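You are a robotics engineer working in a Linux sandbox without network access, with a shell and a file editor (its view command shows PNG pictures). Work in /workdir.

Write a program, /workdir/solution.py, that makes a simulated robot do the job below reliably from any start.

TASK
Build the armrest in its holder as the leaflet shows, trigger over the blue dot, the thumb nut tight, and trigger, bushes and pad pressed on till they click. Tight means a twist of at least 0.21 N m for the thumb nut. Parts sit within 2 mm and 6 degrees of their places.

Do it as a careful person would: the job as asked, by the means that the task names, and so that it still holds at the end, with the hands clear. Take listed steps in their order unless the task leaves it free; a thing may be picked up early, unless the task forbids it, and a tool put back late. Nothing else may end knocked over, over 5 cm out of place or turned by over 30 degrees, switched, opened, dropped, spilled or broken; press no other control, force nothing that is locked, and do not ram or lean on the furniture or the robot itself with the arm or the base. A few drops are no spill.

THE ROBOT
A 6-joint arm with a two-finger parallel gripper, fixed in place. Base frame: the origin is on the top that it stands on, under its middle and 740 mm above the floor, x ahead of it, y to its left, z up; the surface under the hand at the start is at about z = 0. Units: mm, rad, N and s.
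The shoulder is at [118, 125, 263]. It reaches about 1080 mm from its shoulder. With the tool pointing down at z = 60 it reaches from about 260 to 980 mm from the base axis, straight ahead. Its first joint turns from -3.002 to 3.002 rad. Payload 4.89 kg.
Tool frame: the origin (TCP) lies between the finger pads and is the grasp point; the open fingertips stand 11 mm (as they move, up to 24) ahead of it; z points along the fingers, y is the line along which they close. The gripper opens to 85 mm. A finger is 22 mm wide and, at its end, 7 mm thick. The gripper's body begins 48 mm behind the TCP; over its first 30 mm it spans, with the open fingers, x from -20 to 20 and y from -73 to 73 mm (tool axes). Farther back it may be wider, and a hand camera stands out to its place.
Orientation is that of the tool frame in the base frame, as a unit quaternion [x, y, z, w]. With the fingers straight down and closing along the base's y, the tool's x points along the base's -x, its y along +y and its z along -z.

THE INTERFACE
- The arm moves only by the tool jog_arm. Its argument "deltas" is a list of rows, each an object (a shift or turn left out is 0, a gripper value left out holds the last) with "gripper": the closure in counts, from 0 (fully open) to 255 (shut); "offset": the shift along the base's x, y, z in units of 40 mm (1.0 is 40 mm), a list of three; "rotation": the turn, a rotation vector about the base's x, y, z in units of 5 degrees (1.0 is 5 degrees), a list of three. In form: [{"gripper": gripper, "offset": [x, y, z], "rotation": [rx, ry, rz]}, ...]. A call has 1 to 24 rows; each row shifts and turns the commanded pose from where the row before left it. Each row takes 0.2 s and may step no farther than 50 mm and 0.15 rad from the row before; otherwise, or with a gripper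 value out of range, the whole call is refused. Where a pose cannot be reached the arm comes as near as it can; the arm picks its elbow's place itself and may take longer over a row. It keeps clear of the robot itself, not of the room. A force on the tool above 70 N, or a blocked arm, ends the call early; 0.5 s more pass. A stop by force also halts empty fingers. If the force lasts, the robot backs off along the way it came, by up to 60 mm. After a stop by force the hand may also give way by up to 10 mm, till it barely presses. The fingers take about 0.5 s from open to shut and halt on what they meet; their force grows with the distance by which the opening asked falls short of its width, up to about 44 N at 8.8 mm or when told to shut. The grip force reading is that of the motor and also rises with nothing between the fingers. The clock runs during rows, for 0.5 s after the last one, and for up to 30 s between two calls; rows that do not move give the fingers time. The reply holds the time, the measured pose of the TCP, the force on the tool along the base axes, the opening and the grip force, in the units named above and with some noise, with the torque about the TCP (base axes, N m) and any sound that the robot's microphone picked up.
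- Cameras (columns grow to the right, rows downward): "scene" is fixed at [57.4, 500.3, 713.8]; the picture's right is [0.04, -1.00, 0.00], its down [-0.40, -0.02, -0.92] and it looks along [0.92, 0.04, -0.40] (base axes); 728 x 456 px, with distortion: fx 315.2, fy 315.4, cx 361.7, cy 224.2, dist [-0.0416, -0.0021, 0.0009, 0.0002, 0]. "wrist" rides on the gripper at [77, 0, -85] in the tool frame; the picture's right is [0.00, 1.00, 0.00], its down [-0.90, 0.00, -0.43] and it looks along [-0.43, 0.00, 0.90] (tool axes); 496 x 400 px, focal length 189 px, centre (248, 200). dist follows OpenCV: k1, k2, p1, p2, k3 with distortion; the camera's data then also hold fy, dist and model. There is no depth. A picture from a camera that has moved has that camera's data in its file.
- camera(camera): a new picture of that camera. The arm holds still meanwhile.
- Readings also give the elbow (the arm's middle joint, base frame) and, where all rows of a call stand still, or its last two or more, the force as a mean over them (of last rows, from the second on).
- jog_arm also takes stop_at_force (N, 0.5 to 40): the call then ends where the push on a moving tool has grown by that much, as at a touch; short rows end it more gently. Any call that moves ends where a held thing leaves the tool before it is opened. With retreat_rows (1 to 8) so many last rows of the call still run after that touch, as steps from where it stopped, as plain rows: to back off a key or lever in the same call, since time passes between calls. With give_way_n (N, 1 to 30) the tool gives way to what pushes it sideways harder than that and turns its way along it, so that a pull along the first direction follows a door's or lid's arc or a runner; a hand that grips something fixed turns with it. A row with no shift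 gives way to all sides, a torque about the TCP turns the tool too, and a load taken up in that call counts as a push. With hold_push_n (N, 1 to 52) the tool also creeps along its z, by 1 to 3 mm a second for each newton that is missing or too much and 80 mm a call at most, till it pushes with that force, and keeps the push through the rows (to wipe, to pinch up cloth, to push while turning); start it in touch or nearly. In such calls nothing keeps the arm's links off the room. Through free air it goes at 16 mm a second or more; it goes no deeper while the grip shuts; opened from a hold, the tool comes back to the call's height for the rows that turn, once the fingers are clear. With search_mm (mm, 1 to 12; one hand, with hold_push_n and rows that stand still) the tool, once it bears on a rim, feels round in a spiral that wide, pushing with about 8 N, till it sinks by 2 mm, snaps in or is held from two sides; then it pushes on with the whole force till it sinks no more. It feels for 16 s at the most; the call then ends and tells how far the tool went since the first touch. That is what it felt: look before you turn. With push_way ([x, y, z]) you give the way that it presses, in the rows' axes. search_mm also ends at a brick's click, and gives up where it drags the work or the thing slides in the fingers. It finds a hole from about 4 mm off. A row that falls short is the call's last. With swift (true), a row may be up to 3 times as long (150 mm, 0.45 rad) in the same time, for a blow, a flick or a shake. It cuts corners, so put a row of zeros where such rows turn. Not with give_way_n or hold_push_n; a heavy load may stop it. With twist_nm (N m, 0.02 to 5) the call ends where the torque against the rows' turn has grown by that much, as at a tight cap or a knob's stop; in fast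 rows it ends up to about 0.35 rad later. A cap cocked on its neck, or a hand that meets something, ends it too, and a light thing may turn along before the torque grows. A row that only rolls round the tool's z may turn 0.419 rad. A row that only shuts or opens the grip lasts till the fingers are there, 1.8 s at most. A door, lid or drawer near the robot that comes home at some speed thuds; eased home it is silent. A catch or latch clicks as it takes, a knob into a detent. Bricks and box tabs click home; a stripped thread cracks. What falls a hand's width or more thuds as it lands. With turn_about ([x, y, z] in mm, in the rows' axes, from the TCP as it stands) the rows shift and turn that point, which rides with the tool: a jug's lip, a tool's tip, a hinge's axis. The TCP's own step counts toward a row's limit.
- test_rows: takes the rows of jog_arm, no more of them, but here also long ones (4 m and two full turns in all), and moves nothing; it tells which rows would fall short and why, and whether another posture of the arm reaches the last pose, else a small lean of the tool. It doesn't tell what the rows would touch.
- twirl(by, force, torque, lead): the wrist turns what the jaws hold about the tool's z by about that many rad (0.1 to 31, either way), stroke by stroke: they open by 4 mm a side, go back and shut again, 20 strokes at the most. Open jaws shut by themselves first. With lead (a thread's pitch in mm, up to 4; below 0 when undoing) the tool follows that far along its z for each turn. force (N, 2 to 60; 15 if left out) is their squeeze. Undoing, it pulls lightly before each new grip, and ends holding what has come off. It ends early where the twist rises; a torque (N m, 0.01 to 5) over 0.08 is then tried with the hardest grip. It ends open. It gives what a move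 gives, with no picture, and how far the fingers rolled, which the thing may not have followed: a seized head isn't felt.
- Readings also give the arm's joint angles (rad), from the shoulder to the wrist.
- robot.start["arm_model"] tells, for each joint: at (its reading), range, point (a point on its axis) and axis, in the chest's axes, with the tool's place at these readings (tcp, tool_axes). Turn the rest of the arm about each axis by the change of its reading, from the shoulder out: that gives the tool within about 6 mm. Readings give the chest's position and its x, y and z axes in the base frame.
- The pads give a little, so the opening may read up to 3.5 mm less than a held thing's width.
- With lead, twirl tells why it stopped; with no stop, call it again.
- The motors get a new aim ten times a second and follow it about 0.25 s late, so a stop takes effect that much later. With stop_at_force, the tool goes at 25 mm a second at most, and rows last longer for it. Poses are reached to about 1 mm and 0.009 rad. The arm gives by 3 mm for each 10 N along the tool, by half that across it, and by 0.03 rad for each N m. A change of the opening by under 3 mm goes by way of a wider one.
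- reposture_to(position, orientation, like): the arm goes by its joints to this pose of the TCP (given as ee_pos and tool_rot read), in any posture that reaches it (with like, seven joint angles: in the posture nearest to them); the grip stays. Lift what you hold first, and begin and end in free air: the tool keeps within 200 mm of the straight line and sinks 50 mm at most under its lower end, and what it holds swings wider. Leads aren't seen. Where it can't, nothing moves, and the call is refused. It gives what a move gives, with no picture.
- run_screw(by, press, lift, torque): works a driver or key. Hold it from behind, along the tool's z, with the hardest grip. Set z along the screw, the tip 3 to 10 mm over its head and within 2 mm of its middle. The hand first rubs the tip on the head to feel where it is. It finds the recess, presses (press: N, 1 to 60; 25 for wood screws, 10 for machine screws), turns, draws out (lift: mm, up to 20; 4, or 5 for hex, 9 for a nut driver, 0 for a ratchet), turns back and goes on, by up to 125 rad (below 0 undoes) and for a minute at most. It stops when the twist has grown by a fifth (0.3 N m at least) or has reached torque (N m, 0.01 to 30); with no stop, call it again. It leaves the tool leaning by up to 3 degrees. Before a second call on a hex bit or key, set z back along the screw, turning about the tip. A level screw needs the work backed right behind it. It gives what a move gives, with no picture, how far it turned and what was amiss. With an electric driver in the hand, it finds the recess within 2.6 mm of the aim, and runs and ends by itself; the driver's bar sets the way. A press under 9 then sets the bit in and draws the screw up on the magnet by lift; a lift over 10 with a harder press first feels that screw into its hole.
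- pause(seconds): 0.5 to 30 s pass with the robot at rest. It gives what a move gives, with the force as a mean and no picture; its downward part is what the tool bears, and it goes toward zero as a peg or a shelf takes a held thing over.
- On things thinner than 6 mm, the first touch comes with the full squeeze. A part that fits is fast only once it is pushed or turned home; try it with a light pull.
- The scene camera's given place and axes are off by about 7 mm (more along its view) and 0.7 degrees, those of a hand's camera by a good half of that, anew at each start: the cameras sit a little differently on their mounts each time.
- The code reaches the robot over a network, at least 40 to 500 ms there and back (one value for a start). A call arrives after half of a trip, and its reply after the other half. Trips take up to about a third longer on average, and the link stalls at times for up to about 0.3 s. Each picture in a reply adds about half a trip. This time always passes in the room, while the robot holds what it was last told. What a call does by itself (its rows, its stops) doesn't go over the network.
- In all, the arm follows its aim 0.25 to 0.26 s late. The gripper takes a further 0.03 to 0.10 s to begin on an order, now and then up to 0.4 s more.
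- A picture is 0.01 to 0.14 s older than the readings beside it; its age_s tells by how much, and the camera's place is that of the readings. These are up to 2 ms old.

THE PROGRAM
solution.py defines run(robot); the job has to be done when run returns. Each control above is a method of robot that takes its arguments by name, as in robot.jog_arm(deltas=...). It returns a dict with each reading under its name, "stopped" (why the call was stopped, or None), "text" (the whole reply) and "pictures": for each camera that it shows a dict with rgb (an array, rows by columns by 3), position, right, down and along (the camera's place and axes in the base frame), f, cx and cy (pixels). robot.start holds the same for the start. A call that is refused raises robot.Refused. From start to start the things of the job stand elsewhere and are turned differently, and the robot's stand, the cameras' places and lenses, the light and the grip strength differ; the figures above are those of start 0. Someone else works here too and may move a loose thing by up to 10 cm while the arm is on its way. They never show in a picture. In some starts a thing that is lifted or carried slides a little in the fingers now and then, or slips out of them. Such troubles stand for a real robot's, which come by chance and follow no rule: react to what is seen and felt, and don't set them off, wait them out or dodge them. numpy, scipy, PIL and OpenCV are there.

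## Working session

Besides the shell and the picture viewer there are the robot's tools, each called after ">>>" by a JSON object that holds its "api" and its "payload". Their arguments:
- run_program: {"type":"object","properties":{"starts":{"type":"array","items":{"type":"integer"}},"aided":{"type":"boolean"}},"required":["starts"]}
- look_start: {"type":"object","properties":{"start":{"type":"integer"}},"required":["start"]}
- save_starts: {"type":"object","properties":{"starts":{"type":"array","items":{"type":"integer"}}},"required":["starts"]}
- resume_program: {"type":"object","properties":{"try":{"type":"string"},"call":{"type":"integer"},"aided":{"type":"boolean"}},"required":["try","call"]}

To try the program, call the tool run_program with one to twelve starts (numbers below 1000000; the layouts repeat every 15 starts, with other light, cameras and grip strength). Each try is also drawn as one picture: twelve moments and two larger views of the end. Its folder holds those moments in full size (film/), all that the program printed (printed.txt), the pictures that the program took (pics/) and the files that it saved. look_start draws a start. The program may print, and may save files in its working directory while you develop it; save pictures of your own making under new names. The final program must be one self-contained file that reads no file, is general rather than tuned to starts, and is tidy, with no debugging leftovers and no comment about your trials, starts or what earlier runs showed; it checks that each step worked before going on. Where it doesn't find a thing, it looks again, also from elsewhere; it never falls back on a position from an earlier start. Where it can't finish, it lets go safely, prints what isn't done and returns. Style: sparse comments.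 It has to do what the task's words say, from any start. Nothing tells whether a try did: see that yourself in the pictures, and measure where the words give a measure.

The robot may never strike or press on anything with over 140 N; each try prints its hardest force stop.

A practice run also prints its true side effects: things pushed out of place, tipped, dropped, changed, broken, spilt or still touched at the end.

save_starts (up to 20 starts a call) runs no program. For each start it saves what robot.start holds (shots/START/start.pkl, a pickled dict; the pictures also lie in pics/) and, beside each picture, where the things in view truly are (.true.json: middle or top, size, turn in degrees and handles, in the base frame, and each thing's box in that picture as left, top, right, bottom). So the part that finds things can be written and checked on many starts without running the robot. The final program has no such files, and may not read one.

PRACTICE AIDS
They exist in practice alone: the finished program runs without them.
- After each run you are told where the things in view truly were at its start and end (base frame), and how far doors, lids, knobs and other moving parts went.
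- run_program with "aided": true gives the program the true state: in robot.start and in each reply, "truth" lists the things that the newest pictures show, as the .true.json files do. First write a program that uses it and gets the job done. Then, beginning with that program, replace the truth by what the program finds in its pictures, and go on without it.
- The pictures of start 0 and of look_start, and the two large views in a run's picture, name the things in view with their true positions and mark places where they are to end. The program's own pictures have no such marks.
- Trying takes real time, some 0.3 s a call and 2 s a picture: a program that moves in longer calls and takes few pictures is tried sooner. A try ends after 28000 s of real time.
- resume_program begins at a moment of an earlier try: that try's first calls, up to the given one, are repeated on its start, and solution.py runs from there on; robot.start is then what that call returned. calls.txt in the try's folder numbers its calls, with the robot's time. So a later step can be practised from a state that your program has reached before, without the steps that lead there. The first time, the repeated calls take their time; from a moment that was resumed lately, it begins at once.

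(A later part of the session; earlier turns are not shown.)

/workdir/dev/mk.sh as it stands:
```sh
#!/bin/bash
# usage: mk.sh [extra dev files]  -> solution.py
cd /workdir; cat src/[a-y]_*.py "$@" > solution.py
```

```bash
cd /workdir && cat dev/harness.py dev/p1.py dev/t2.py dev/t3.py dev/sv.py dev/s6.py dev/tr.py dev/lg.sh dev/sh.py dev/vz.py; python3 dev/tr.py | head -150
```

```text
# ======== dev harness
import pickle as _pk, time as _tm, os as _os, re as _re, traceback as _tb, io as _io
_KINDS={k.name:k for k in PARTS+[HOLDER,PARTS_BOARD,SLEEVE_BOARD,LEAFLET,TIN,CARTON,STAND]}
_LOG=[None]
def log(*a):
    if _LOG[0] is None: _LOG[0]=open('log.txt','a')
    with np.printoptions(precision=2,suppress=True,linewidth=200): print(*a,file=_LOG[0],flush=True)
class Logged:
    def __init__(s,robot,n=0):
        s._r=robot; s.start=robot.start; s.Refused=robot.Refused; s.n=n; s.truth=robot.start.get('truth')
    def __getattr__(s,name):
        f=getattr(s._r,name)
        def call(**k):
            o=f(**k); s.n+=1
            if o.get('truth'): s.truth=o['truth']
            if name=='camera': log(f'#{s.n} camera',k['camera']); return o
            d=k.get('deltas'); a={x:(np.round(v,2).tolist() if not isinstance(v,str) else v) for x,v in k.items() if x!='deltas'}
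            ds='' if d is None else f"{len(d)}r d={np.round(40*np.sum([r.get('offset',[0,0,0]) for r in d],0),1).tolist()} g{d[-1].get('gripper')}"
            extra=' | '.join(l for l in o['text'].split('\n') if l.strip() and l!=o.get('stopped') and not _re.match(r'\s*(clock|joints allow|stopped in|ee_pos|tool_rot|ft_force|torque|width|grasp_force|joint angles|elbow|chest|truth)',l))
            log(f"#{s.n} {name if name!='jog_arm' else ''} {ds} {a or ''} -> t{o.get('clock')} p{o.get('ee_pos')} F{o.get('ft_force')} w{o.get('width')} gf{o.get('grasp_force')} {'STOP '+str(o['stopped'])[:70] if o.get('stopped') else ''} | {extra[:400]}")
            return o
        return call
class _P(_pk.Pickler):
    def persistent_id(s,o):
        if isinstance(o,Kind): return 'K'+o.name
        if isinstance(o,Shape):
            for k in _KINDS.values():
                if k.shape is o: return 'S'+k.name
        if isinstance(o,Logged): return 'R'
    def reducer_override(s,o):
        if type(o).__name__ in globals() and type(o) is globals()[type(o).__name__] and hasattr(o,'__dict__') and not isinstance(o,type) and type(o).__module__==Thing.__module__:
            return (dict,([('__cls__',type(o).__name__)],),None,None,iter(o.__dict__.items()))
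        return NotImplemented
def _revive(o,memo):
    if id(o) in memo: return memo[id(o)]
    if isinstance(o,dict) and '__cls__' in o:
        r=object.__new__(globals()[o['__cls__']]); memo[id(o)]=r
        for k,v in o.items():
            if k!='__cls__': setattr(r,k,_revive(v,memo))
        return r
    if isinstance(o,list):
        r=[]; memo[id(o)]=r; r+=[_revive(v,memo) for v in o]; return r
    if isinstance(o,tuple): return tuple(_revive(v,memo) for v in o)
    if isinstance(o,dict): return {k:_revive(v,memo) for k,v in o.items()}
    return o
def dump(o,name):
    with open(name,'wb') as f: _P(f).dump(o)
def undump(name,robot=None):
    class U(_pk.Unpickler):
        def persistent_load(s,i): return robot if i=='R' else _KINDS[i[1:]] if i[0]=='K' else _KINDS[i[1:]].shape
    raw=U(open(name,'rb')).load()
    return _revive(raw,{})
def checkpoint(w,tag):
    n=w.arm.robot.n; r=w.arm.reply; w.arm.reply={k:v for k,v in r.items() if k!='pictures'}
    dump(w,f'ck_{n}.pkl'); log(f'==== checkpoint {tag} after call {n}  cpu {_tm.process_time():.0f}')
def restore(path,robot):
    n=int(_re.search(r'ck_(\d+)',path).group(1)); L=Logged(robot,n); w=undump(path,L)
    if 'ee_pos' in robot.start: w.arm.note(robot.start)
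    return w
def pp(T):
    return f"{np.round(T[:3,3],2).tolist()} up{np.round(np.degrees(T[:2,2]),1).tolist()}{'+' if T[2,2]>0 else '-'} yaw{np.degrees(np.arctan2(T[1,0],T[0,0])):.1f}"
def overlay(things,views,name,others=(),scale=3,half=70):
    ims=[]
    for v in views:
        c=v.project(things[0].middle); r=int(max(half/2,things[0].shape.radius*v.f/norm(v.eye-things[0].middle)*1.2+8)); sc=400/(2*r)
        M=np.array([[sc,0,200-sc*c[0]],[0,sc,200-sc*c[1]]]); im=cv2.warpAffine(v.rgb,M,(400,400),flags=cv2.INTER_CUBIC)
        for t in things:
            _,P,_o=edge_points(t,v,others)
            for p in (v.project(P) if len(P) else []): cv2.circle(im,tuple(np.round((p*sc+M[:,2])*8).astype(int)),6,(255,0,0) if t is things[0] else (255,255,0),-1,cv2.LINE_AA,3)
        ims.append(im)
    cv2.imwrite(name+'.png',np.hstack(ims)[...,::-1])

def Tz(x,y,z,yaw): return pose([x,y,z],turn(Z*yaw*DEG))
def start7(w):
    L=[(HOLDER,Tz(510.5,-240.1,0,0)),(COLUMN,Tz(819.2,-277,12,-148.3)),(SLEEVE,Tz(681.5,-410.9,0,-24)),(TRIGGER,Tz(398.6,-197.2,0,15)),
    (PLUNGER,Tz(530.4,-364.6,0,0)),(PLUNGER,Tz(217,-379,12,0)),(RING,Tz(170,-260,24,0)),(PLATE,Tz(428.8,-397.8,0,108)),(WASHER,Tz(350.7,-335,24,0)),
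    (NUT,Tz(594.5,-312.1,0,0)),(BUSH,Tz(418.5,-256.1,0,0)),(BUSH,Tz(314,-227,12,0)),(PAD,pose([818.7,-120.7,6.6],turn(np.array([-8.6,.7,46.6])*DEG))),
    (PARTS_BOARD,Tz(260.1,-340.1,0,180)),(SLEEVE_BOARD,Tz(809.8,-265.7,0,-176.8)),(LEAFLET,Tz(386,-597,0,-178))]
    w.room.things=[Thing(k,T) for k,T in L]
    w.room.walls=np.array([[0,1,0,720.]])
    w.lens.correction=pose([-2,.26,-5],turn(Z*.08*DEG))
def fetch(w,t,goal,rise,tag):
    before=t.pose.copy(); views=w.study(t); log(tag,'study',pp(before),'->',pp(t.pose),'support',edge_support(t,views,w.room.things)); overlay([t],views,tag+'_study',w.room.things)
    t0=_tm.time(); plan=plan_move(w.room,t,[g for g in GRIPS[t.kind] if g.exact],variants(t.kind,goal),rise); log('plan',_tm.time()-t0,pp(plan.grip.pose),plan.opening,plan.release)
    w.take(t,plan); log('held',pp(w.load[1])); v0=w.check_load(); log('held seen',pp(w.load[1])); overlay([t],[v0],tag+'_held0')
    w.arm.shift(Z*25,step=10)
    w.go(shifted(plan.goal,Z*rise)@inverse(w.load[1]))
    v=w.check_load(); log('held seen',pp(w.load[1])); overlay([t],[v],tag+'_held1')
    w.arm.settle(shifted(plan.goal,Z*rise)@inverse(w.load[1]))
    return plan
def where(w,H): 
    T=inverse(H)@w.arm.tool@w.load[1]; log('part in holder frame',pp(T)); return T
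def letgo(w,plan,up=35):
    a=w.arm; a.relax()
    t=w.load[0]; t.pose=a.tool@w.load[1]; a.open_to(plan.release); w.load=None; a.move(backed(a.tool,up),step=12)
def seen(w,tag,H):
    v=w.check_load(); log('held seen',pp(w.load[1])); overlay([w.load[0]],[v],tag,w.room.things); return where(w,H)
def creep(w,H,step,n,limit):
    for i in range(n):
        w.arm.shift(-Z*step,rest=2); where(w,H)
        if w.arm.force[2]>limit: break
def show(w,t,H,tag):
    views=w.study(t,2); log(tag,pp(inverse(H)@t.pose),edge_support(t,views,w.room.things)); overlay([t],views,tag,w.room.things); w.arm.rest(1); checkpoint(w,tag)

def down(w,S,dist,goalz,push=8):
    a=w.arm; a.shift(-Z*dist,step=4,stop_at_force=4); T=where(w,S)
    if T[2,3]>goalz+2: a.rest(2,hold_push_n=push,search_mm=3); where(w,S)
def run(robot):
    w=restore('/workdir/runs/014_start7/ck_181.pkl',robot); R=w.room; a=w.arm; S=R.one(SLEEVE).pose
    for p,spot in [(R.one(NUT),[600,-60,1]),(R.one(BUSH),[520,-20,1])]:
        views=w.study(p); p.pose=pose(p.pose[:3,3]*[1,1,0]); log(pp(p.pose))
        plan=plan_move(R,p,GRIPS[p.kind],variants(p.kind,pose(spot)),25); log(pp(plan.grip.pose))
        w.take(p,plan); a.shift(Z*25,step=10); w.go(shifted(plan.goal,Z*20)@inverse(w.load[1])); a.shift(-Z*24,step=4,stop_at_force=4); letgo(w,plan)
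    for kind,z,rise in [(RING,91,26),(PLATE,91,26),(WASHER,101,15),(NUT,112,5)]:
        p=R.one(kind); n=kind.name.split()[-1]
        plan=fetch(w,p,S@pose([0,0,z]),rise,n); checkpoint(w,n+' hover')
        if kind is NUT: break
        down(w,S,rise+8,z)
        letgo(w,plan); p.pose=S@pose([0,0,{RING:87,PLATE:91,WASHER:98}[kind]])
    a.shift(-Z*15,step=2,stop_at_force=3); where(w,S); checkpoint(w,'nut touch')
    for i in range(5):
        o=a.note(w.robot.twirl(by=18,force=15,torque=0.3,lead=1.25)); log(o['stopped'],[k for k in o][13:]); where(w,S)
        if o['stopped']: break
    w.load=None; p.pose=S@pose([0,0,100.5]); a.counts=counts_for(a.width); a.shift(Z*30,step=10)
    show(w,p,S,'nut_in'); P=R.one(PLATE); show(w,P,S,'plate_in'); show(w,R.one(SLEEVE),R.one(HOLDER).pose,'sleeve'); S=R.one(SLEEVE).pose
    for p,x in zip(R.all(BUSH),(-50,50)):
        n=f'bush{x}'; plan=fetch(w,p,P.pose@pose([x,0,7.5]),16,n); checkpoint(w,n+' hover')
        a.shift(-Z*20,step=4,stop_at_force=4); where(w,P.pose); creep(w,P.pose,1,10,16); seen(w,n+'_down',P.pose)
        letgo(w,plan); p.pose=P.pose@pose([x,0,7]); show(w,p,P.pose,n+'_in')
    p=R.one(PAD); views=w.study(p); plan=plan_move(R,p,[g for g in GRIPS[PAD] if g.exact],variants(PAD,P.pose@pose([0,0,26])),20)
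    w.take(p,plan); w.check_load(); a.shift(Z*25,step=10); w.go(shifted(plan.goal,Z*10)@inverse(w.load[1])); seen(w,'pad_held',P.pose); a.settle(shifted(plan.goal,Z*4)@inverse(w.load[1])); checkpoint(w,'pad hover')
    a.shift(-Z*30,step=4,stop_at_force=4); where(w,P.pose); checkpoint(w,'pad touch'); creep(w,P.pose,1,14,20); seen(w,'pad_down',P.pose)
    letgo(w,plan); show(w,p,P.pose,'pad_in')
def run(robot):
    L=Logged(robot); w=Worker(L); R=w.room; pics=[]; T={}
    old=w.arm.picture
    def pic():
        p=old(); pics.append(dict(p))
        for t in L.truth or []: T[t['name'],tuple(t['centre'])]=t
        return p
    w.arm.picture=pic
    high=w.overview(); log('table',pp(R.table.pose),R.table.half,R.walls)
    for t in T.values():
        if t['name']=='leaflet': R.things.append(Thing(LEAFLET,Tz(*t['centre'][:2],0,t['yaw'])))
    pts=R.table.grid(20.); pts=pts[(R.table.inset(pts)>30)&(norm(pts)<1200)]
    g=[seen_at(v,ndimage.binary_erosion(is_table(v.tints),np.ones((7,7))),pts) for v in high]
    plain=np.any([a&b for a,b in g],0); pts=pts[~plain]
    for t in R.things+[R.stand]: pts=pts[t.distance(pts+Z*(70 if t is R.stand else 1))>5]
    R.unknown_below=135.
    low=w.tour(pts,265,560,10); log(len(high),len(low),_tm.process_time())
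    _pk.dump(dict(pics=pics,high=len(high),truth=list(T.values()),start=robot.start),open('survey.pkl','wb'))
import sys,pickle,glob; sys.path.insert(0,'/workdir'); sys.path.insert(0,'/workdir/dev')
from solution import *
from vz import *
def load(n):
    d=pickle.load(open(sorted(glob.glob(f'/workdir/runs/*_start{n}/survey.pkl'))[-1],'rb')); lens=Lens()
    View(d['start']['pictures']['wrist'],lens,85)
    V=[View(p,lens,85) for p in d['pics']]
    return lens,V[:d['high']],V[d['high']:],d['truth']
if __name__=='__main__':
    lens,high,low,truth=load(sys.argv[1]); save('a',tile([v.rgb for v in (high+low)[:16]],4))
from sv import *
import time
NAMES={'armrest column':COLUMN,'armrest sleeve':SLEEVE,'ball plunger':PLUNGER,'glide ring':RING,'swivel plate':PLATE,'steel washer':WASHER,'height trigger':TRIGGER,'thumb nut':NUT,'pad bush':BUSH,'soft arm pad':PAD,'sleeve board':SLEEVE_BOARD,'small parts board':PARTS_BOARD,'spares carton':CARTON,'grease tin':TIN,'leaflet':LEAFLET}
def compare(t,truth):
    c=[x for x in truth if NAMES.get(x['name']) is t.kind]
    if not c: return f"{t.kind.name}@{t.middle.round()}", False
    x=min(c,key=lambda x:norm(t.middle-x['centre'])); d=norm(t.middle-x['centre']); tilt=np.degrees(np.arccos(np.clip(abs(t.up[2]) if t.kind.reversible else t.up[2],-1,1))); tt=min(x['tilt'],180-x['tilt']) if t.kind.reversible else x['tilt']
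    yaw=np.degrees(np.arctan2(t.pose[1,0],t.pose[0,0]))-x['yaw']-(180 if t.kind is SLEEVE else 0); per={0:1e-9,1:360,2:180}[t.kind.symmetry]; yaw=(yaw+per/2)%per-per/2 if tt<45 else 0
    bad=d>(4 if t.kind in PARTS else 8) or abs(tilt-tt)>8 or abs(yaw)>6
    return f"{t.kind.name} d{d:.1f} tilt{tilt:.0f}/{tt:.0f} yaw{yaw:.0f}", bad
def show(things,views,name='a'):
    ims=[]
    for v in views:
        im=up(v.rgb,2)
        for t in things:
            _,P,_o=edge_points(t,v,things)
            for p in (v.project(P) if len(P) else []): cv2.circle(im,tuple(np.round((p*2+.5)*8).astype(int)),7,(255,0,0),-1,cv2.LINE_AA,3)
        ims.append(im)
    save(name,tile(ims,2))
if __name__=='__main__':
  for n in map(int,sys.argv[1:]):
    lens,high,low,truth=load(n); table=Table(high); F=Finder(high+low,table,[Thing(STAND,np.eye(4))]); out=[]; T0=time.time()
    for kind in [LEAFLET,PARTS_BOARD,SLEEVE_BOARD,CARTON,TIN,PAD,SLEEVE,HOLDER,PLATE,COLUMN,RING,BUSH,BUSH,NUT,TRIGGER,PLUNGER,PLUNGER,WASHER]:
        t0=time.time(); t,m=F.search(kind)
        if t is None: out.append(f'!!{kind.name} none'); continue
        if kind is PARTS_BOARD: fit([t],high+low,(10,6,4,3,2,2),LEVEL,F.known,lens)
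        if kind is SLEEVE_BOARD: fit([t,F.known[-1]],high+low,(4,3,2,2),LEVEL,F.known,lens)
        F.explain(t)
        s,bad=compare(t,truth); out.append(f"{'!!' if bad else ''}{s} ({t.scores[0]:.2f} {t.scores[1]:.2f} {time.time()-t0:.1f}s)")
    print(n,round(time.time()-T0),lens.correction[:3,3].round(1),'\n  '.join(out))
    show(F.known[1:],high[1:3]+low[:2],f'o{n}')
import json,sys
def things(i):
    out=[]
    for c in ['scene','wrist']:
        for t in json.load(open(f'shots/{i}/pics/000_{c}.true.json'))['things']:
            if not any(o['name']==t['name'] and o['centre']==t['centre'] for o in out): out.append(t)
    return out
if __name__=='__main__':
    import collections,math
    by=collections.defaultdict(list)
    for i in range(15):
        for t in things(i): by[t['name']].append((i,t))
    for n,l in by.items():
        print(n)
        for i,t in l: print('  ',i,[int(v) for v in t['centre']],'r',int(math.hypot(*t['centre'][:2])),[int(v) for v in t['size']],'yaw',t['yaw'],'tilt',t['tilt'],t['foot_top_z'],{k:v for k,v in t.items() if k not in ('name','centre','size','yaw','tilt','foot_top_z','box')} or '')
#!/bin/bash
f=$(ls -d /workdir/runs/$1* | tail -1)/log.txt
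sed -e 's/| *joints allow[^|]*//; s/joints allow[^|]*//; s/STOP stopped in row \([0-9]*\): the force on the tool changed[^|]*/STOPF\1/; s/, /,/g; s/stop_at_force/saf/; s/mean force:/mF/; s/part in holder frame/  part/' $f | cut -c1-${2:-200}
import sys,glob,cv2,numpy as np
sys.path.insert(0,'/workdir/dev')
from vz import *
d=sorted(glob.glob('/workdir/runs/'+sys.argv[1]+'*'))[-1]; ims=[]
for n in sys.argv[2:]:
    for f in sorted(glob.glob(f'{d}/{n}.png')):
        im=cv2.imread(f)[...,::-1]; ims+=[im[:,i:i+400] for i in range(0,im.shape[1],400)] if im.shape[1]%400==0 else [im]
save('a',tile(ims,4 if ims[0].shape[1]==400 else 3))
import numpy as np,cv2,pickle
from scipy.spatial.transform import Rotation as Rot
def proj(c,P):
    q=(np.asarray(P)-np.array(c['position']))@np.array([c['right'],c['down'],c['along']]).T
    return np.stack([c['cx']+c['f']*q[...,0]/q[...,2],c['cy']+c['f']*q[...,1]/q[...,2]],-1)
def ortho(c,o,u,v,w,h,s):
    X,Y=np.meshgrid((np.arange(int(w*s))/s-w/2),(np.arange(int(h*s))/s-h/2))
    P=np.array(o)+X[...,None]*np.array(u)+Y[...,None]*np.array(v)
    m=proj(c,P).astype(np.float32)
    return cv2.remap(c['rgb'],m[...,0],m[...,1],cv2.INTER_CUBIC)
def save(n,im): cv2.imwrite('/workdir/v/'+n+'.png',np.ascontiguousarray(im[...,::-1]))
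def tile(ims,n):
    h=max(i.shape[0] for i in ims); w=max(i.shape[1] for i in ims)
    ims=[np.pad(i,((0,h-i.shape[0]),(0,w-i.shape[1]),(0,0))) for i in ims]
    while len(ims)%n: ims.append(ims[0]*0)
    return np.vstack([np.hstack(ims[i:i+n]) for i in range(0,len(ims),n)])
def up(im,s): return cv2.resize(im,None,fx=s,fy=s,interpolation=cv2.INTER_CUBIC)
armrest column
   0 [901, -75, 60] r 904 [46, 21, 120] yaw 26.0 tilt 0 [0.0, 120.0] 
   1 [865, -39, 60] r 865 [46, 21, 120] yaw 6.0 tilt 0 [0.0, 120.0] 
   2 [810, 75, 11] r 813 [46, 21, 120] yaw 86.0 tilt 90 [0.0, 21.0] 
   3 [770, 138, 72] r 782 [46, 21, 120] yaw 152.0 tilt 0 [12.0, 132.0] 
   4 [821, -634, 60] r 1037 [46, 21, 120] yaw -104.0 tilt 0 [0.0, 120.0] 
   5 [480, -241, 60] r 537 [46, 21, 120] yaw 35.0 tilt 0 [0.0, 120.0] 
   6 [967, 56, 11] r 968 [46, 21, 120] yaw 17.0 tilt 90 [0.0, 21.0] 
   7 [819, -277, 72] r 864 [46, 21, 120] yaw -148.0 tilt 0 [12.0, 132.0] 
   8 [842, 360, 72] r 915 [46, 21, 120] yaw 50.0 tilt 0 [12.0, 132.0] 
   9 [856, -43, 60] r 857 [46, 21, 120] yaw -119.0 tilt 0 [0.0, 120.0] 
   10 [1088, 96, 72] r 1092 [46, 21, 120] yaw 7.0 tilt 0 [12.0, 132.0] 
   11 [420, 49, 72] r 422 [46, 21, 120] yaw 140.0 tilt 0 [12.0, 132.0] 
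   12 [1097, 166, 72] r 1109 [46, 21, 120] yaw 85.0 tilt 0 [12.0, 132.0] 
   13 [803, 78, 60] r 806 [46, 21, 120] yaw -130.0 tilt 0 [0.0, 120.0] 
   14 [1120, 115, 72] r 1125 [46, 21, 120] yaw 75.0 tilt 0 [12.0, 132.0] 
armrest sleeve
   0 [1112, 74, 68] r 1114 [137, 44, 112] yaw -68.0 tilt 0 [12.0, 124.0] 
   1 [1067, 175, 56] r 1081 [137, 44, 112] yaw 171.0 tilt 0 [0.0, 112.0] 
   2 [908, 149, 69] r 920 [137, 44, 112] yaw -158.0 tilt 5 [7.0, 130.0] 
   3 [930, 196, 68] r 950 [137, 44, 112] yaw 66.0 tilt 0 [12.0, 124.0] 
   4 [681, -458, 56] r 820 [137, 44, 112] yaw -2.0 tilt 0 [0.0, 112.0] 
   5 [441, -20, 68] r 441 [137, 44, 112] yaw 59.0 tilt 0 [12.0, 124.0] 
   6 [1065, 170, 68] r 1078 [137, 44, 112] yaw 148.0 tilt 0 [12.0, 124.0] 
   7 [703, -420, 56] r 818 [137, 44, 112] yaw 156.0 tilt 0 [0.0, 112.0] 
   8 [880, 251, 68] r 915 [137, 44, 112] yaw -145.0 tilt 0 [12.0, 124.0] 
   9 [1052, -147, 68] r 1062 [137, 44, 112] yaw 137.0 tilt 0 [12.0, 124.0] 
   10 [856, 142, 56] r 867 [137, 44, 112] yaw 4.0 tilt 0 [0.0, 112.0] 
   11 [451, -192, 56] r 490 [137, 44, 112] yaw 54.0 tilt 0 [0.0, 112.0] 
   12 [810, 91, 56] r 815 [137, 44, 112] yaw 55.0 tilt 0 [0.0, 112.0] 
   13 [1121, 136, 68] r 1129 [137, 44, 112] yaw -78.0 tilt 0 [12.0, 124.0] 
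   14 [1098, -95, 68] r 1102 [137, 44, 112] yaw 95.0 tilt 0 [12.0, 124.0] 
ball plunger
   0 [732, 157, 8] r 748 [12, 12, 15] yaw 80.0 tilt 76 [-3.0, 18.0] 
   0 [724, 32, 20] r 724 [12, 12, 15] yaw -9.0 tilt 0 [12.0, 27.0] 
   1 [691, -123, 8] r 701 [12, 12, 15] yaw -6.0 tilt 0 [0.0, 15.0] 
   1 [462, 156, 8] r 487 [12, 12, 15] yaw -121.0 tilt 0 [0.0, 15.0] 
   2 [718, 108, 8] r 726 [12, 12, 15] yaw 42.0 tilt 0 [0.0, 15.0] 
   2 [684, 202, 8] r 713 [12, 12, 15] yaw -35.0 tilt 0 [0.0, 15.0] 
   3 [547, 100, 16] r 556 [12, 12, 15] yaw 140.0 tilt 0 [8.0, 23.0] 
   3 [491, 96, 16] r 500 [12, 12, 15] yaw 115.0 tilt 0 [8.0, 23.0] 
   4 [361, -244, 8] r 435 [12, 12, 15] yaw 72.0 tilt 0 [0.0, 15.0] 
   5 [395, -742, 20] r 840 [12, 12, 15] yaw 135.0 tilt 0 [12.0, 27.0] 
   5 [422, -311, 8] r 524 [12, 12, 15] yaw 88.0 tilt 0 [0.0, 15.0] 
   6 [714, -19, 8] r 714 [12, 12, 15] yaw 103.0 tilt 0 [0.0, 15.0] 
   6 [772, 290, 8] r 824 [12, 12, 15] yaw 159.0 tilt 0 [0.0, 15.0] 
   7 [217, -379, 20] r 436 [12, 12, 15] yaw -62.0 tilt 0 [12.0, 27.0] 
   7 [530, -364, 8] r 642 [12, 12, 15] yaw 13.0 tilt 0 [0.0, 15.0] 
   8 [364, -259, 8] r 446 [12, 12, 15] yaw 115.0 tilt 0 [0.0, 15.0] 
   8 [587, -155, 8] r 607 [12, 12, 15] yaw 115.0 tilt 0 [0.0, 15.0] 
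   9 [643, 117, 20] r 653 [12, 12, 15] yaw -17.0 tilt 0 [12.0, 27.0] 
   10 [725, -125, 8] r 735 [12, 12, 15] yaw -13.0 tilt 0 [0.0, 15.0] 
   11 [220, -475, 8] r 523 [12, 12, 15] yaw 88.0 tilt 0 [0.0, 15.0] 
   11 [458, -687, 20] r 825 [12, 12, 15] yaw -52.0 tilt 0 [12.0, 27.0] 
   12 [555, -21, 20] r 555 [12, 12, 15] yaw -61.0 tilt 0 [12.0, 27.0] 
   12 [790, -1, 8] r 790 [12, 12, 15] yaw 172.0 tilt 0 [0.0, 15.0] 
   13 [547, 75, 20] r 552 [12, 12, 15] yaw 171.0 tilt 0 [12.0, 27.0] 
   13 [626, 79, 20] r 630 [12, 12, 15] yaw -110.0 tilt 0 [12.0, 27.0] 
   14 [730, 123, 8] r 740 [12, 12, 15] yaw 81.0 tilt 0 [0.0, 15.0] 
   14 [814, -22, 8] r 814 [12, 12, 15] yaw 4.0 tilt 0 [0.0, 15.0] 
glide ring
   0 [504, 111, 26] r 516 [36, 34, 4] yaw -176.0 tilt 0 [24.0, 28.0] 
   1 [480, 95, 26] r 489 [36, 34, 4] yaw -180.0 tilt 0 [24.0, 28.0] 
   2 [448, 93, 26] r 457 [36, 34, 4] yaw -171.0 tilt 0 [24.0, 28.0] 
   3 [329, -139, 26] r 357 [36, 34, 4] yaw -140.0 tilt 0 [24.0, 28.0] 
   4 [528, -72, 26] r 532 [36, 34, 4] yaw 139.0 tilt 0 [24.0, 28.0] 
   5 [292, -727, 26] r 783 [36, 34, 4] yaw -85.0 tilt 0 [24.0, 28.0] 
   6 [473, 157, 26] r 498 [36, 34, 4] yaw 174.0 tilt 0 [24.0, 28.0] 
   7 [170, -260, 26] r 310 [36, 34, 4] yaw -180.0 tilt 0 [24.0, 28.0] 
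   8 [323, -153, 26] r 357 [36, 34, 4] yaw -130.0 tilt 0 [24.0, 28.0] 
   9 [473, 124, 26] r 488 [36, 34, 4] yaw 167.0 tilt 0 [24.0, 28.0] 
   10 [468, 7, 26] r 468 [36, 34, 4] yaw -177.0 tilt 0 [24.0, 28.0] 
   11 [327, -663, 26] r 739 [36, 34, 4] yaw -89.0 tilt 0 [24.0, 28.0] 
   12 [497, 172, 26] r 525 [36, 34, 4] yaw 178.0 tilt 0 [24.0, 28.0] 
   13 [499, 214, 26] r 542 [36, 34, 4] yaw 175.0 tilt 0 [24.0, 28.0] 
   14 [446, 56, 26] r 449 [36, 34, 4] yaw 179.0 tilt 0 [24.0, 28.0] 
swivel plate
   0 [722, -80, 17] r 726 [130, 44, 18] yaw -176.0 tilt 24 [0.0, 34.0] 
   1 [394, 15, 16] r 394 [130, 44, 18] yaw 154.0 tilt 6 [0.0, 32.0] 
   2 [790, -83, 9] r 794 [130, 44, 18] yaw -173.0 tilt 0 [0.0, 18.0] 
   3 [586, 56, 9] r 588 [130, 44, 18] yaw -141.0 tilt 0 [0.0, 18.0] 
   4 [648, -77, 15] r 652 [130, 44, 18] yaw -61.0 tilt 8 [0.0, 30.0] 
   5 [445, -492, 20] r 663 [130, 44, 18] yaw 95.0 tilt 10 [0.0, 40.0] 
   6 [677, 225, 16] r 713 [130, 44, 18] yaw -88.0 tilt 6 [0.0, 32.0] 
   7 [428, -398, 9] r 584 [130, 44, 18] yaw 108.0 tilt 0 [0.0, 18.0] 
   8 [650, 19, 9] r 650 [130, 44, 18] yaw -61.0 tilt 0 [0.0, 18.0] 
   9 [437, -58, 21] r 440 [130, 44, 18] yaw 137.0 tilt 0 [12.0, 30.0] 
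   10 [877, -75, 9] r 880 [130, 44, 18] yaw -96.0 tilt 0 [0.0, 18.0] 
   11 [513, -475, 21] r 699 [130, 44, 18] yaw 120.0 tilt 0 [12.0, 30.0] 
   12 [660, 268, 9] r 712 [130, 44, 18] yaw -60.0 tilt 0 [0.0, 18.0] 
   13 [911, 49, 9] r 912 [130, 44, 18] yaw 83.0 tilt 0 [0.0, 18.0] 
   14 [532, -101, 33] r 541 [130, 44, 18] yaw 179.0 tilt 0 [24.0, 42.0] 
steel washer
   0 [689, 49, 25] r 690 [24, 23, 2] yaw -176.0 tilt 0 [24.0, 27.0] 
   1 [660, 20, 25] r 660 [24, 23, 2] yaw -180.0 tilt 0 [24.0, 27.0] 
   2 [637, 48, 25] r 638 [24, 23, 2] yaw -171.0 tilt 0 [24.0, 27.0] 
   3 [515, -81, 25] r 521 [24, 23, 2] yaw -140.0 tilt 0 [24.0, 27.0] 
   4 [615, -247, 25] r 662 [24, 23, 2] yaw 139.0 tilt 0 [24.0, 27.0] 
   5 [351, -541, 25] r 644 [24, 23, 2] yaw -85.0 tilt 0 [24.0, 27.0] 
   6 [645, 65, 25] r 648 [24, 23, 2] yaw 174.0 tilt 0 [24.0, 27.0] 
   7 [350, -335, 25] r 484 [24, 23, 2] yaw -180.0 tilt 0 [24.0, 27.0] 
   8 [495, -63, 25] r 498 [24, 23, 2] yaw -130.0 tilt 0 [24.0, 27.0] 
   9 [632, 11, 25] r 632 [24, 23, 2] yaw 167.0 tilt 0 [24.0, 27.0] 
   10 [652, -58, 25] r 654 [24, 23, 2] yaw -177.0 tilt 0 [24.0, 27.0] 
   11 [398, -481, 25] r 624 [24, 23, 2] yaw -89.0 tilt 0 [24.0, 27.0] 
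   12 [674, 91, 25] r 680 [24, 23, 2] yaw 178.0 tilt 0 [24.0, 27.0] 
   13 [672, 124, 25] r 683 [24, 23, 2] yaw 175.0 tilt 0 [24.0, 27.0] 
   14 [624, -24, 25] r 624 [24, 23, 2] yaw 179.0 tilt 0 [24.0, 27.0] 
height trigger
   0 [603, 164, 22] r 624 [18, 24, 43] yaw -91.0 tilt 0 [0.0, 43.0] 
   1 [720, 35, 8] r 720 [18, 24, 43] yaw 80.0 tilt 85 [-3.0, 19.0] 
   2 [545, -54, 34] r 547 [18, 24, 43] yaw -23.0 tilt 0 [12.0, 55.0] 
   3 [573, 260, 22] r 629 [18, 24, 43] yaw -82.0 tilt 0 [0.0, 43.0] 
   4 [464, -184, 34] r 499 [18, 24, 43] yaw -172.0 tilt 0 [12.0, 55.0] 
   5 [541, -622, 22] r 824 [18, 24, 43] yaw 144.0 tilt 0 [0.0, 43.0] 
   6 [459, 250, 22] r 522 [18, 24, 43] yaw 10.0 tilt 0 [0.0, 43.0] 
   7 [398, -197, 22] r 444 [18, 24, 43] yaw 15.0 tilt 0 [0.0, 43.0] 
   8 [277, -33, 22] r 278 [18, 24, 43] yaw 30.0 tilt 0 [0.0, 43.0] 
   9 [769, -22, 22] r 769 [18, 24, 43] yaw 165.0 tilt 0 [0.0, 43.0] 
   10 [430, -78, 22] r 437 [18, 24, 43] yaw 170.0 tilt 0 [0.0, 43.0] 
   11 [362, -329, 22] r 489 [18, 24, 43] yaw -16.0 tilt 0 [0.0, 43.0] 
   12 [612, 138, 34] r 627 [18, 24, 43] yaw -180.0 tilt 0 [12.0, 55.0] 
   13 [450, 231, 22] r 505 [18, 24, 43] yaw 37.0 tilt 0 [0.0, 43.0] 
   14 [888, -77, 22] r 891 [18, 24, 43] yaw -151.0 tilt 0 [0.0, 43.0] 
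thumb nut
   0 [731, 216, 13] r 762 [28, 27, 12] yaw -147.0 tilt 90 [-6.0, 32.0] 
   1 [573, 150, 6] r 592 [28, 27, 12] yaw -124.0 tilt 0 [0.0, 12.0] 
   2 [754, 153, 14] r 769 [28, 27, 12] yaw 81.0 tilt 0 [8.0, 20.0] 
   3 [563, -145, 18] r 581 [28, 27, 12] yaw 145.0 tilt 0 [12.0, 24.0] 
   4 [856, -390, 6] r 940 [28, 27, 12] yaw 85.0 tilt 0 [0.0, 12.0] 
   5 [331, -343, 14] r 476 [28, 27, 12] yaw 43.0 tilt 0 [8.0, 20.0] 
   6 [828, 2, 6] r 828 [28, 27, 12] yaw 13.0 tilt 0 [0.0, 12.0] 
   7 [594, -312, 6] r 670 [28, 27, 12] yaw 109.0 tilt 0 [0.0, 12.0] 
   8 [406, 92, 6] r 416 [28, 27, 12] yaw -102.0 tilt 0 [0.0, 12.0] 
   9 [556, -24, 18] r 556 [28, 27, 12] yaw 69.0 tilt 0 [12.0, 24.0] 
   10 [754, 7, 11] r 754 [28, 27, 12] yaw -96.0 tilt 21 [0.0, 22.0] 
   11 [417, -737, 6] r 846 [28, 27, 12] yaw -152.0 tilt 0 [0.0, 12.0] 
   13 [910, 212, 12] r 934 [28, 27, 12] yaw -33.0 tilt 30 [-3.0, 27.0] 
   14 [508, -175, 6] r 537 [28, 27, 12] yaw 162.0 tilt 0 [0.0, 12.0] 
pad bush
   0 [498, -84, 20] r 505 [30, 30, 16] yaw -13.0 tilt 0 [12.0, 28.0] 
   0 [687, 221, 8] r 721 [30, 30, 16] yaw 150.0 tilt 0 [0.0, 16.0] 
   1 [497, -91, 20] r 505 [30, 30, 16] yaw -38.0 tilt 0 [12.0, 28.0] 
   1 [720, -72, 8] r 723 [30, 30, 16] yaw 115.0 tilt 0 [0.0, 16.0] 
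   2 [488, 211, 8] r 531 [30, 30, 16] yaw -2.0 tilt 0 [0.0, 16.0] 
   2 [730, 45, 8] r 731 [30, 30, 16] yaw -127.0 tilt 0 [0.0, 16.0] 
   3 [394, -269, 20] r 477 [30, 30, 16] yaw 29.0 tilt 0 [12.0, 28.0] 
   3 [213, -125, 8] r 246 [30, 30, 16] yaw 49.0 tilt 0 [0.0, 16.0] 
   4 [557, -511, 8] r 755 [30, 30, 16] yaw 120.0 tilt 0 [0.0, 16.0] 
   4 [548, -171, 20] r 574 [30, 30, 16] yaw 129.0 tilt 0 [12.0, 28.0] 
```

View /workdir/start0/pics/000_scene.png

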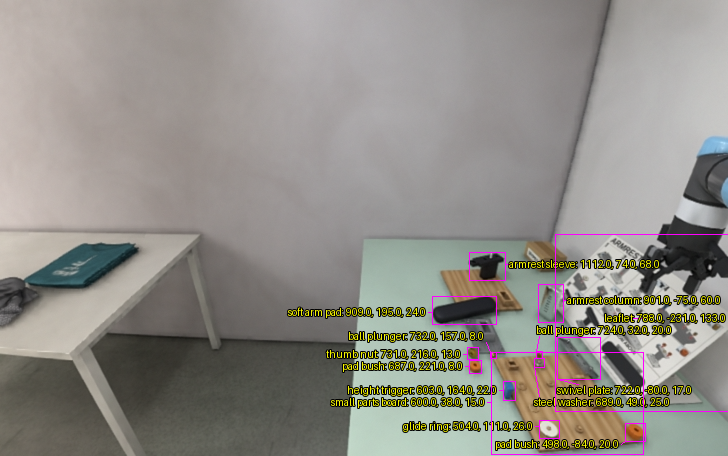

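```bash
cd /workdir && python3 dev/tr.py | sed -n '151,300p'
```

```text
   5 [473, -723, 20] r 863 [30, 30, 16] yaw 173.0 tilt 0 [12.0, 28.0] 
   5 [202, -500, 8] r 539 [30, 30, 16] yaw 123.0 tilt 0 [0.0, 16.0] 
   6 [807, 133, 8] r 817 [30, 30, 16] yaw -29.0 tilt 0 [0.0, 16.0] 
   6 [527, 54, 20] r 529 [30, 30, 16] yaw -119.0 tilt 0 [12.0, 28.0] 
   7 [418, -256, 8] r 490 [30, 30, 16] yaw 164.0 tilt 0 [0.0, 16.0] 
   7 [314, -227, 20] r 387 [30, 30, 16] yaw 57.0 tilt 0 [12.0, 28.0] 
   8 [363, -121, 23] r 382 [30, 30, 16] yaw -119.0 tilt 10 [11.0, 34.0] 
   8 [411, -283, 16] r 499 [30, 30, 16] yaw -7.0 tilt 39 [-4.0, 35.0] 
   9 [862, 18, 16] r 862 [30, 30, 16] yaw -151.0 tilt 0 [8.0, 24.0] 
   9 [630, -193, 8] r 658 [30, 30, 16] yaw -133.0 tilt 0 [0.0, 16.0] 
   10 [394, -23, 8] r 394 [30, 30, 16] yaw 165.0 tilt 0 [0.0, 16.0] 
   10 [621, 115, 8] r 631 [30, 30, 16] yaw -154.0 tilt 0 [0.0, 16.0] 
   11 [283, -626, 15] r 686 [30, 30, 16] yaw -16.0 tilt 38 [-2.0, 33.0] 
   11 [294, -401, 16] r 497 [30, 30, 16] yaw -53.0 tilt 0 [8.0, 24.0] 
   12 [494, 296, 8] r 575 [30, 30, 16] yaw -73.0 tilt 0 [0.0, 16.0] 
   12 [505, 224, 8] r 552 [30, 30, 16] yaw 172.0 tilt 0 [0.0, 16.0] 
   13 [734, 180, 8] r 755 [30, 30, 16] yaw -121.0 tilt 0 [0.0, 16.0] 
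   13 [576, 263, 8] r 633 [30, 30, 16] yaw -104.0 tilt 0 [0.0, 16.0] 
   14 [578, 137, 8] r 594 [30, 30, 16] yaw -136.0 tilt 0 [0.0, 16.0] 
   14 [577, -161, 8] r 599 [30, 30, 16] yaw 18.0 tilt 0 [0.0, 16.0] 
soft arm pad
   0 [909, 195, 24] r 929 [220, 56, 29] yaw -75.0 tilt 10 [-1.0, 49.0] 
   1 [1080, -23, 27] r 1080 [220, 56, 29] yaw -61.0 tilt 0 [12.0, 41.0] 
   2 [1077, 294, 23] r 1116 [220, 56, 29] yaw -41.0 tilt 6 [-1.0, 47.0] 
   3 [709, 329, 23] r 781 [220, 56, 29] yaw 170.0 tilt 5 [-1.0, 46.0] 
   4 [1012, -412, 23] r 1092 [220, 56, 29] yaw 69.0 tilt 4 [0.0, 46.0] 
   5 [270, -184, 27] r 326 [220, 56, 29] yaw 103.0 tilt 0 [12.0, 41.0] 
   6 [1012, 414, 23] r 1093 [220, 56, 29] yaw 66.0 tilt 5 [-1.0, 47.0] 
   7 [818, -118, 23] r 826 [220, 56, 29] yaw 46.0 tilt 6 [-1.0, 47.0] 
   8 [672, 366, 21] r 765 [220, 56, 29] yaw 51.0 tilt 11 [0.0, 43.0] 
   9 [1035, 149, 15] r 1045 [220, 56, 29] yaw -166.0 tilt 0 [0.0, 29.0] 
   10 [1031, 225, 24] r 1055 [220, 56, 29] yaw 101.0 tilt 5 [0.0, 48.0] 
   11 [312, 42, 27] r 314 [220, 56, 29] yaw -86.0 tilt 0 [12.0, 41.0] 
   12 [1038, 311, 21] r 1083 [220, 56, 29] yaw -163.0 tilt 8 [0.0, 43.0] 
   13 [811, 331, 19] r 875 [220, 56, 29] yaw -178.0 tilt 9 [0.0, 37.0] 
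   14 [1005, 125, 26] r 1012 [220, 56, 29] yaw -114.0 tilt 6 [-1.0, 52.0] 
leaflet
   0 [788, -231, 133] r 821 [420, 193, 265] yaw -180.0 tilt 0 [0.0, 265.0] 
   3 [751, -197, 133] r 776 [420, 193, 265] yaw -135.0 tilt 0 [0.0, 265.0] 
   4 [430, -588, 133] r 728 [420, 193, 265] yaw 133.0 tilt 0 [0.0, 265.0] 
   5 [662, -314, 133] r 732 [420, 193, 265] yaw -92.0 tilt 0 [0.0, 265.0] 
   10 [785, -325, 133] r 849 [420, 193, 265] yaw 177.0 tilt 0 [0.0, 265.0] 
   11 [679, -340, 133] r 759 [420, 193, 265] yaw -90.0 tilt 0 [0.0, 265.0] 
small parts board
   0 [600, 38, 15] r 601 [250, 230, 29] yaw -176.0 tilt 0 [0.0, 29.0] 
   1 [570, 15, 15] r 570 [250, 230, 29] yaw -180.0 tilt 0 [0.0, 29.0] 
   2 [549, 28, 15] r 549 [250, 230, 29] yaw -171.0 tilt 0 [0.0, 29.0] 
   3 [449, -143, 15] r 471 [250, 230, 29] yaw -140.0 tilt 0 [0.0, 29.0] 
   6 [555, 69, 15] r 559 [250, 230, 29] yaw 174.0 tilt 0 [0.0, 29.0] 
   9 [543, 26, 15] r 543 [250, 230, 29] yaw 167.0 tilt 0 [0.0, 29.0] 
   10 [563, -68, 15] r 567 [250, 230, 29] yaw -177.0 tilt 0 [0.0, 29.0] 
   11 [405, -571, 15] r 700 [250, 230, 29] yaw -89.0 tilt 0 [0.0, 29.0] 
   12 [584, 89, 15] r 590 [250, 230, 29] yaw 178.0 tilt 0 [0.0, 29.0] 
grease tin
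   0 [370, -230, 36] r 435 [89, 89, 72] yaw 180.0 tilt 0 [0.0, 72.0] 
   2 [370, -230, 36] r 435 [89, 89, 72] yaw 180.0 tilt 0 [0.0, 72.0] 
   3 [495, -467, 36] r 680 [89, 89, 72] yaw -135.0 tilt 0 [0.0, 72.0] 
   4 [170, -353, 36] r 391 [89, 89, 72] yaw 135.0 tilt 0 [0.0, 72.0] 
   9 [370, -330, 36] r 495 [89, 89, 72] yaw 180.0 tilt 0 [0.0, 72.0] 
   13 [420, -130, 36] r 439 [89, 89, 72] yaw 180.0 tilt 0 [0.0, 72.0] 
sleeve board
   5 [363, -100, 19] r 376 [250, 220, 37] yaw -90.0 tilt 0 [0.0, 37.0] 
   7 [809, -265, 19] r 851 [250, 220, 37] yaw -177.0 tilt 0 [0.0, 37.0] 
spares carton
   5 [680, 100, 35] r 687 [140, 100, 70] yaw -86.0 tilt 0 [0.0, 70.0] 
```

```bash
cd /workdir && dev/mk.sh dev/harness.py dev/p1.py && cd dev && python3 sv.py 15
```

```text
(no output)
```

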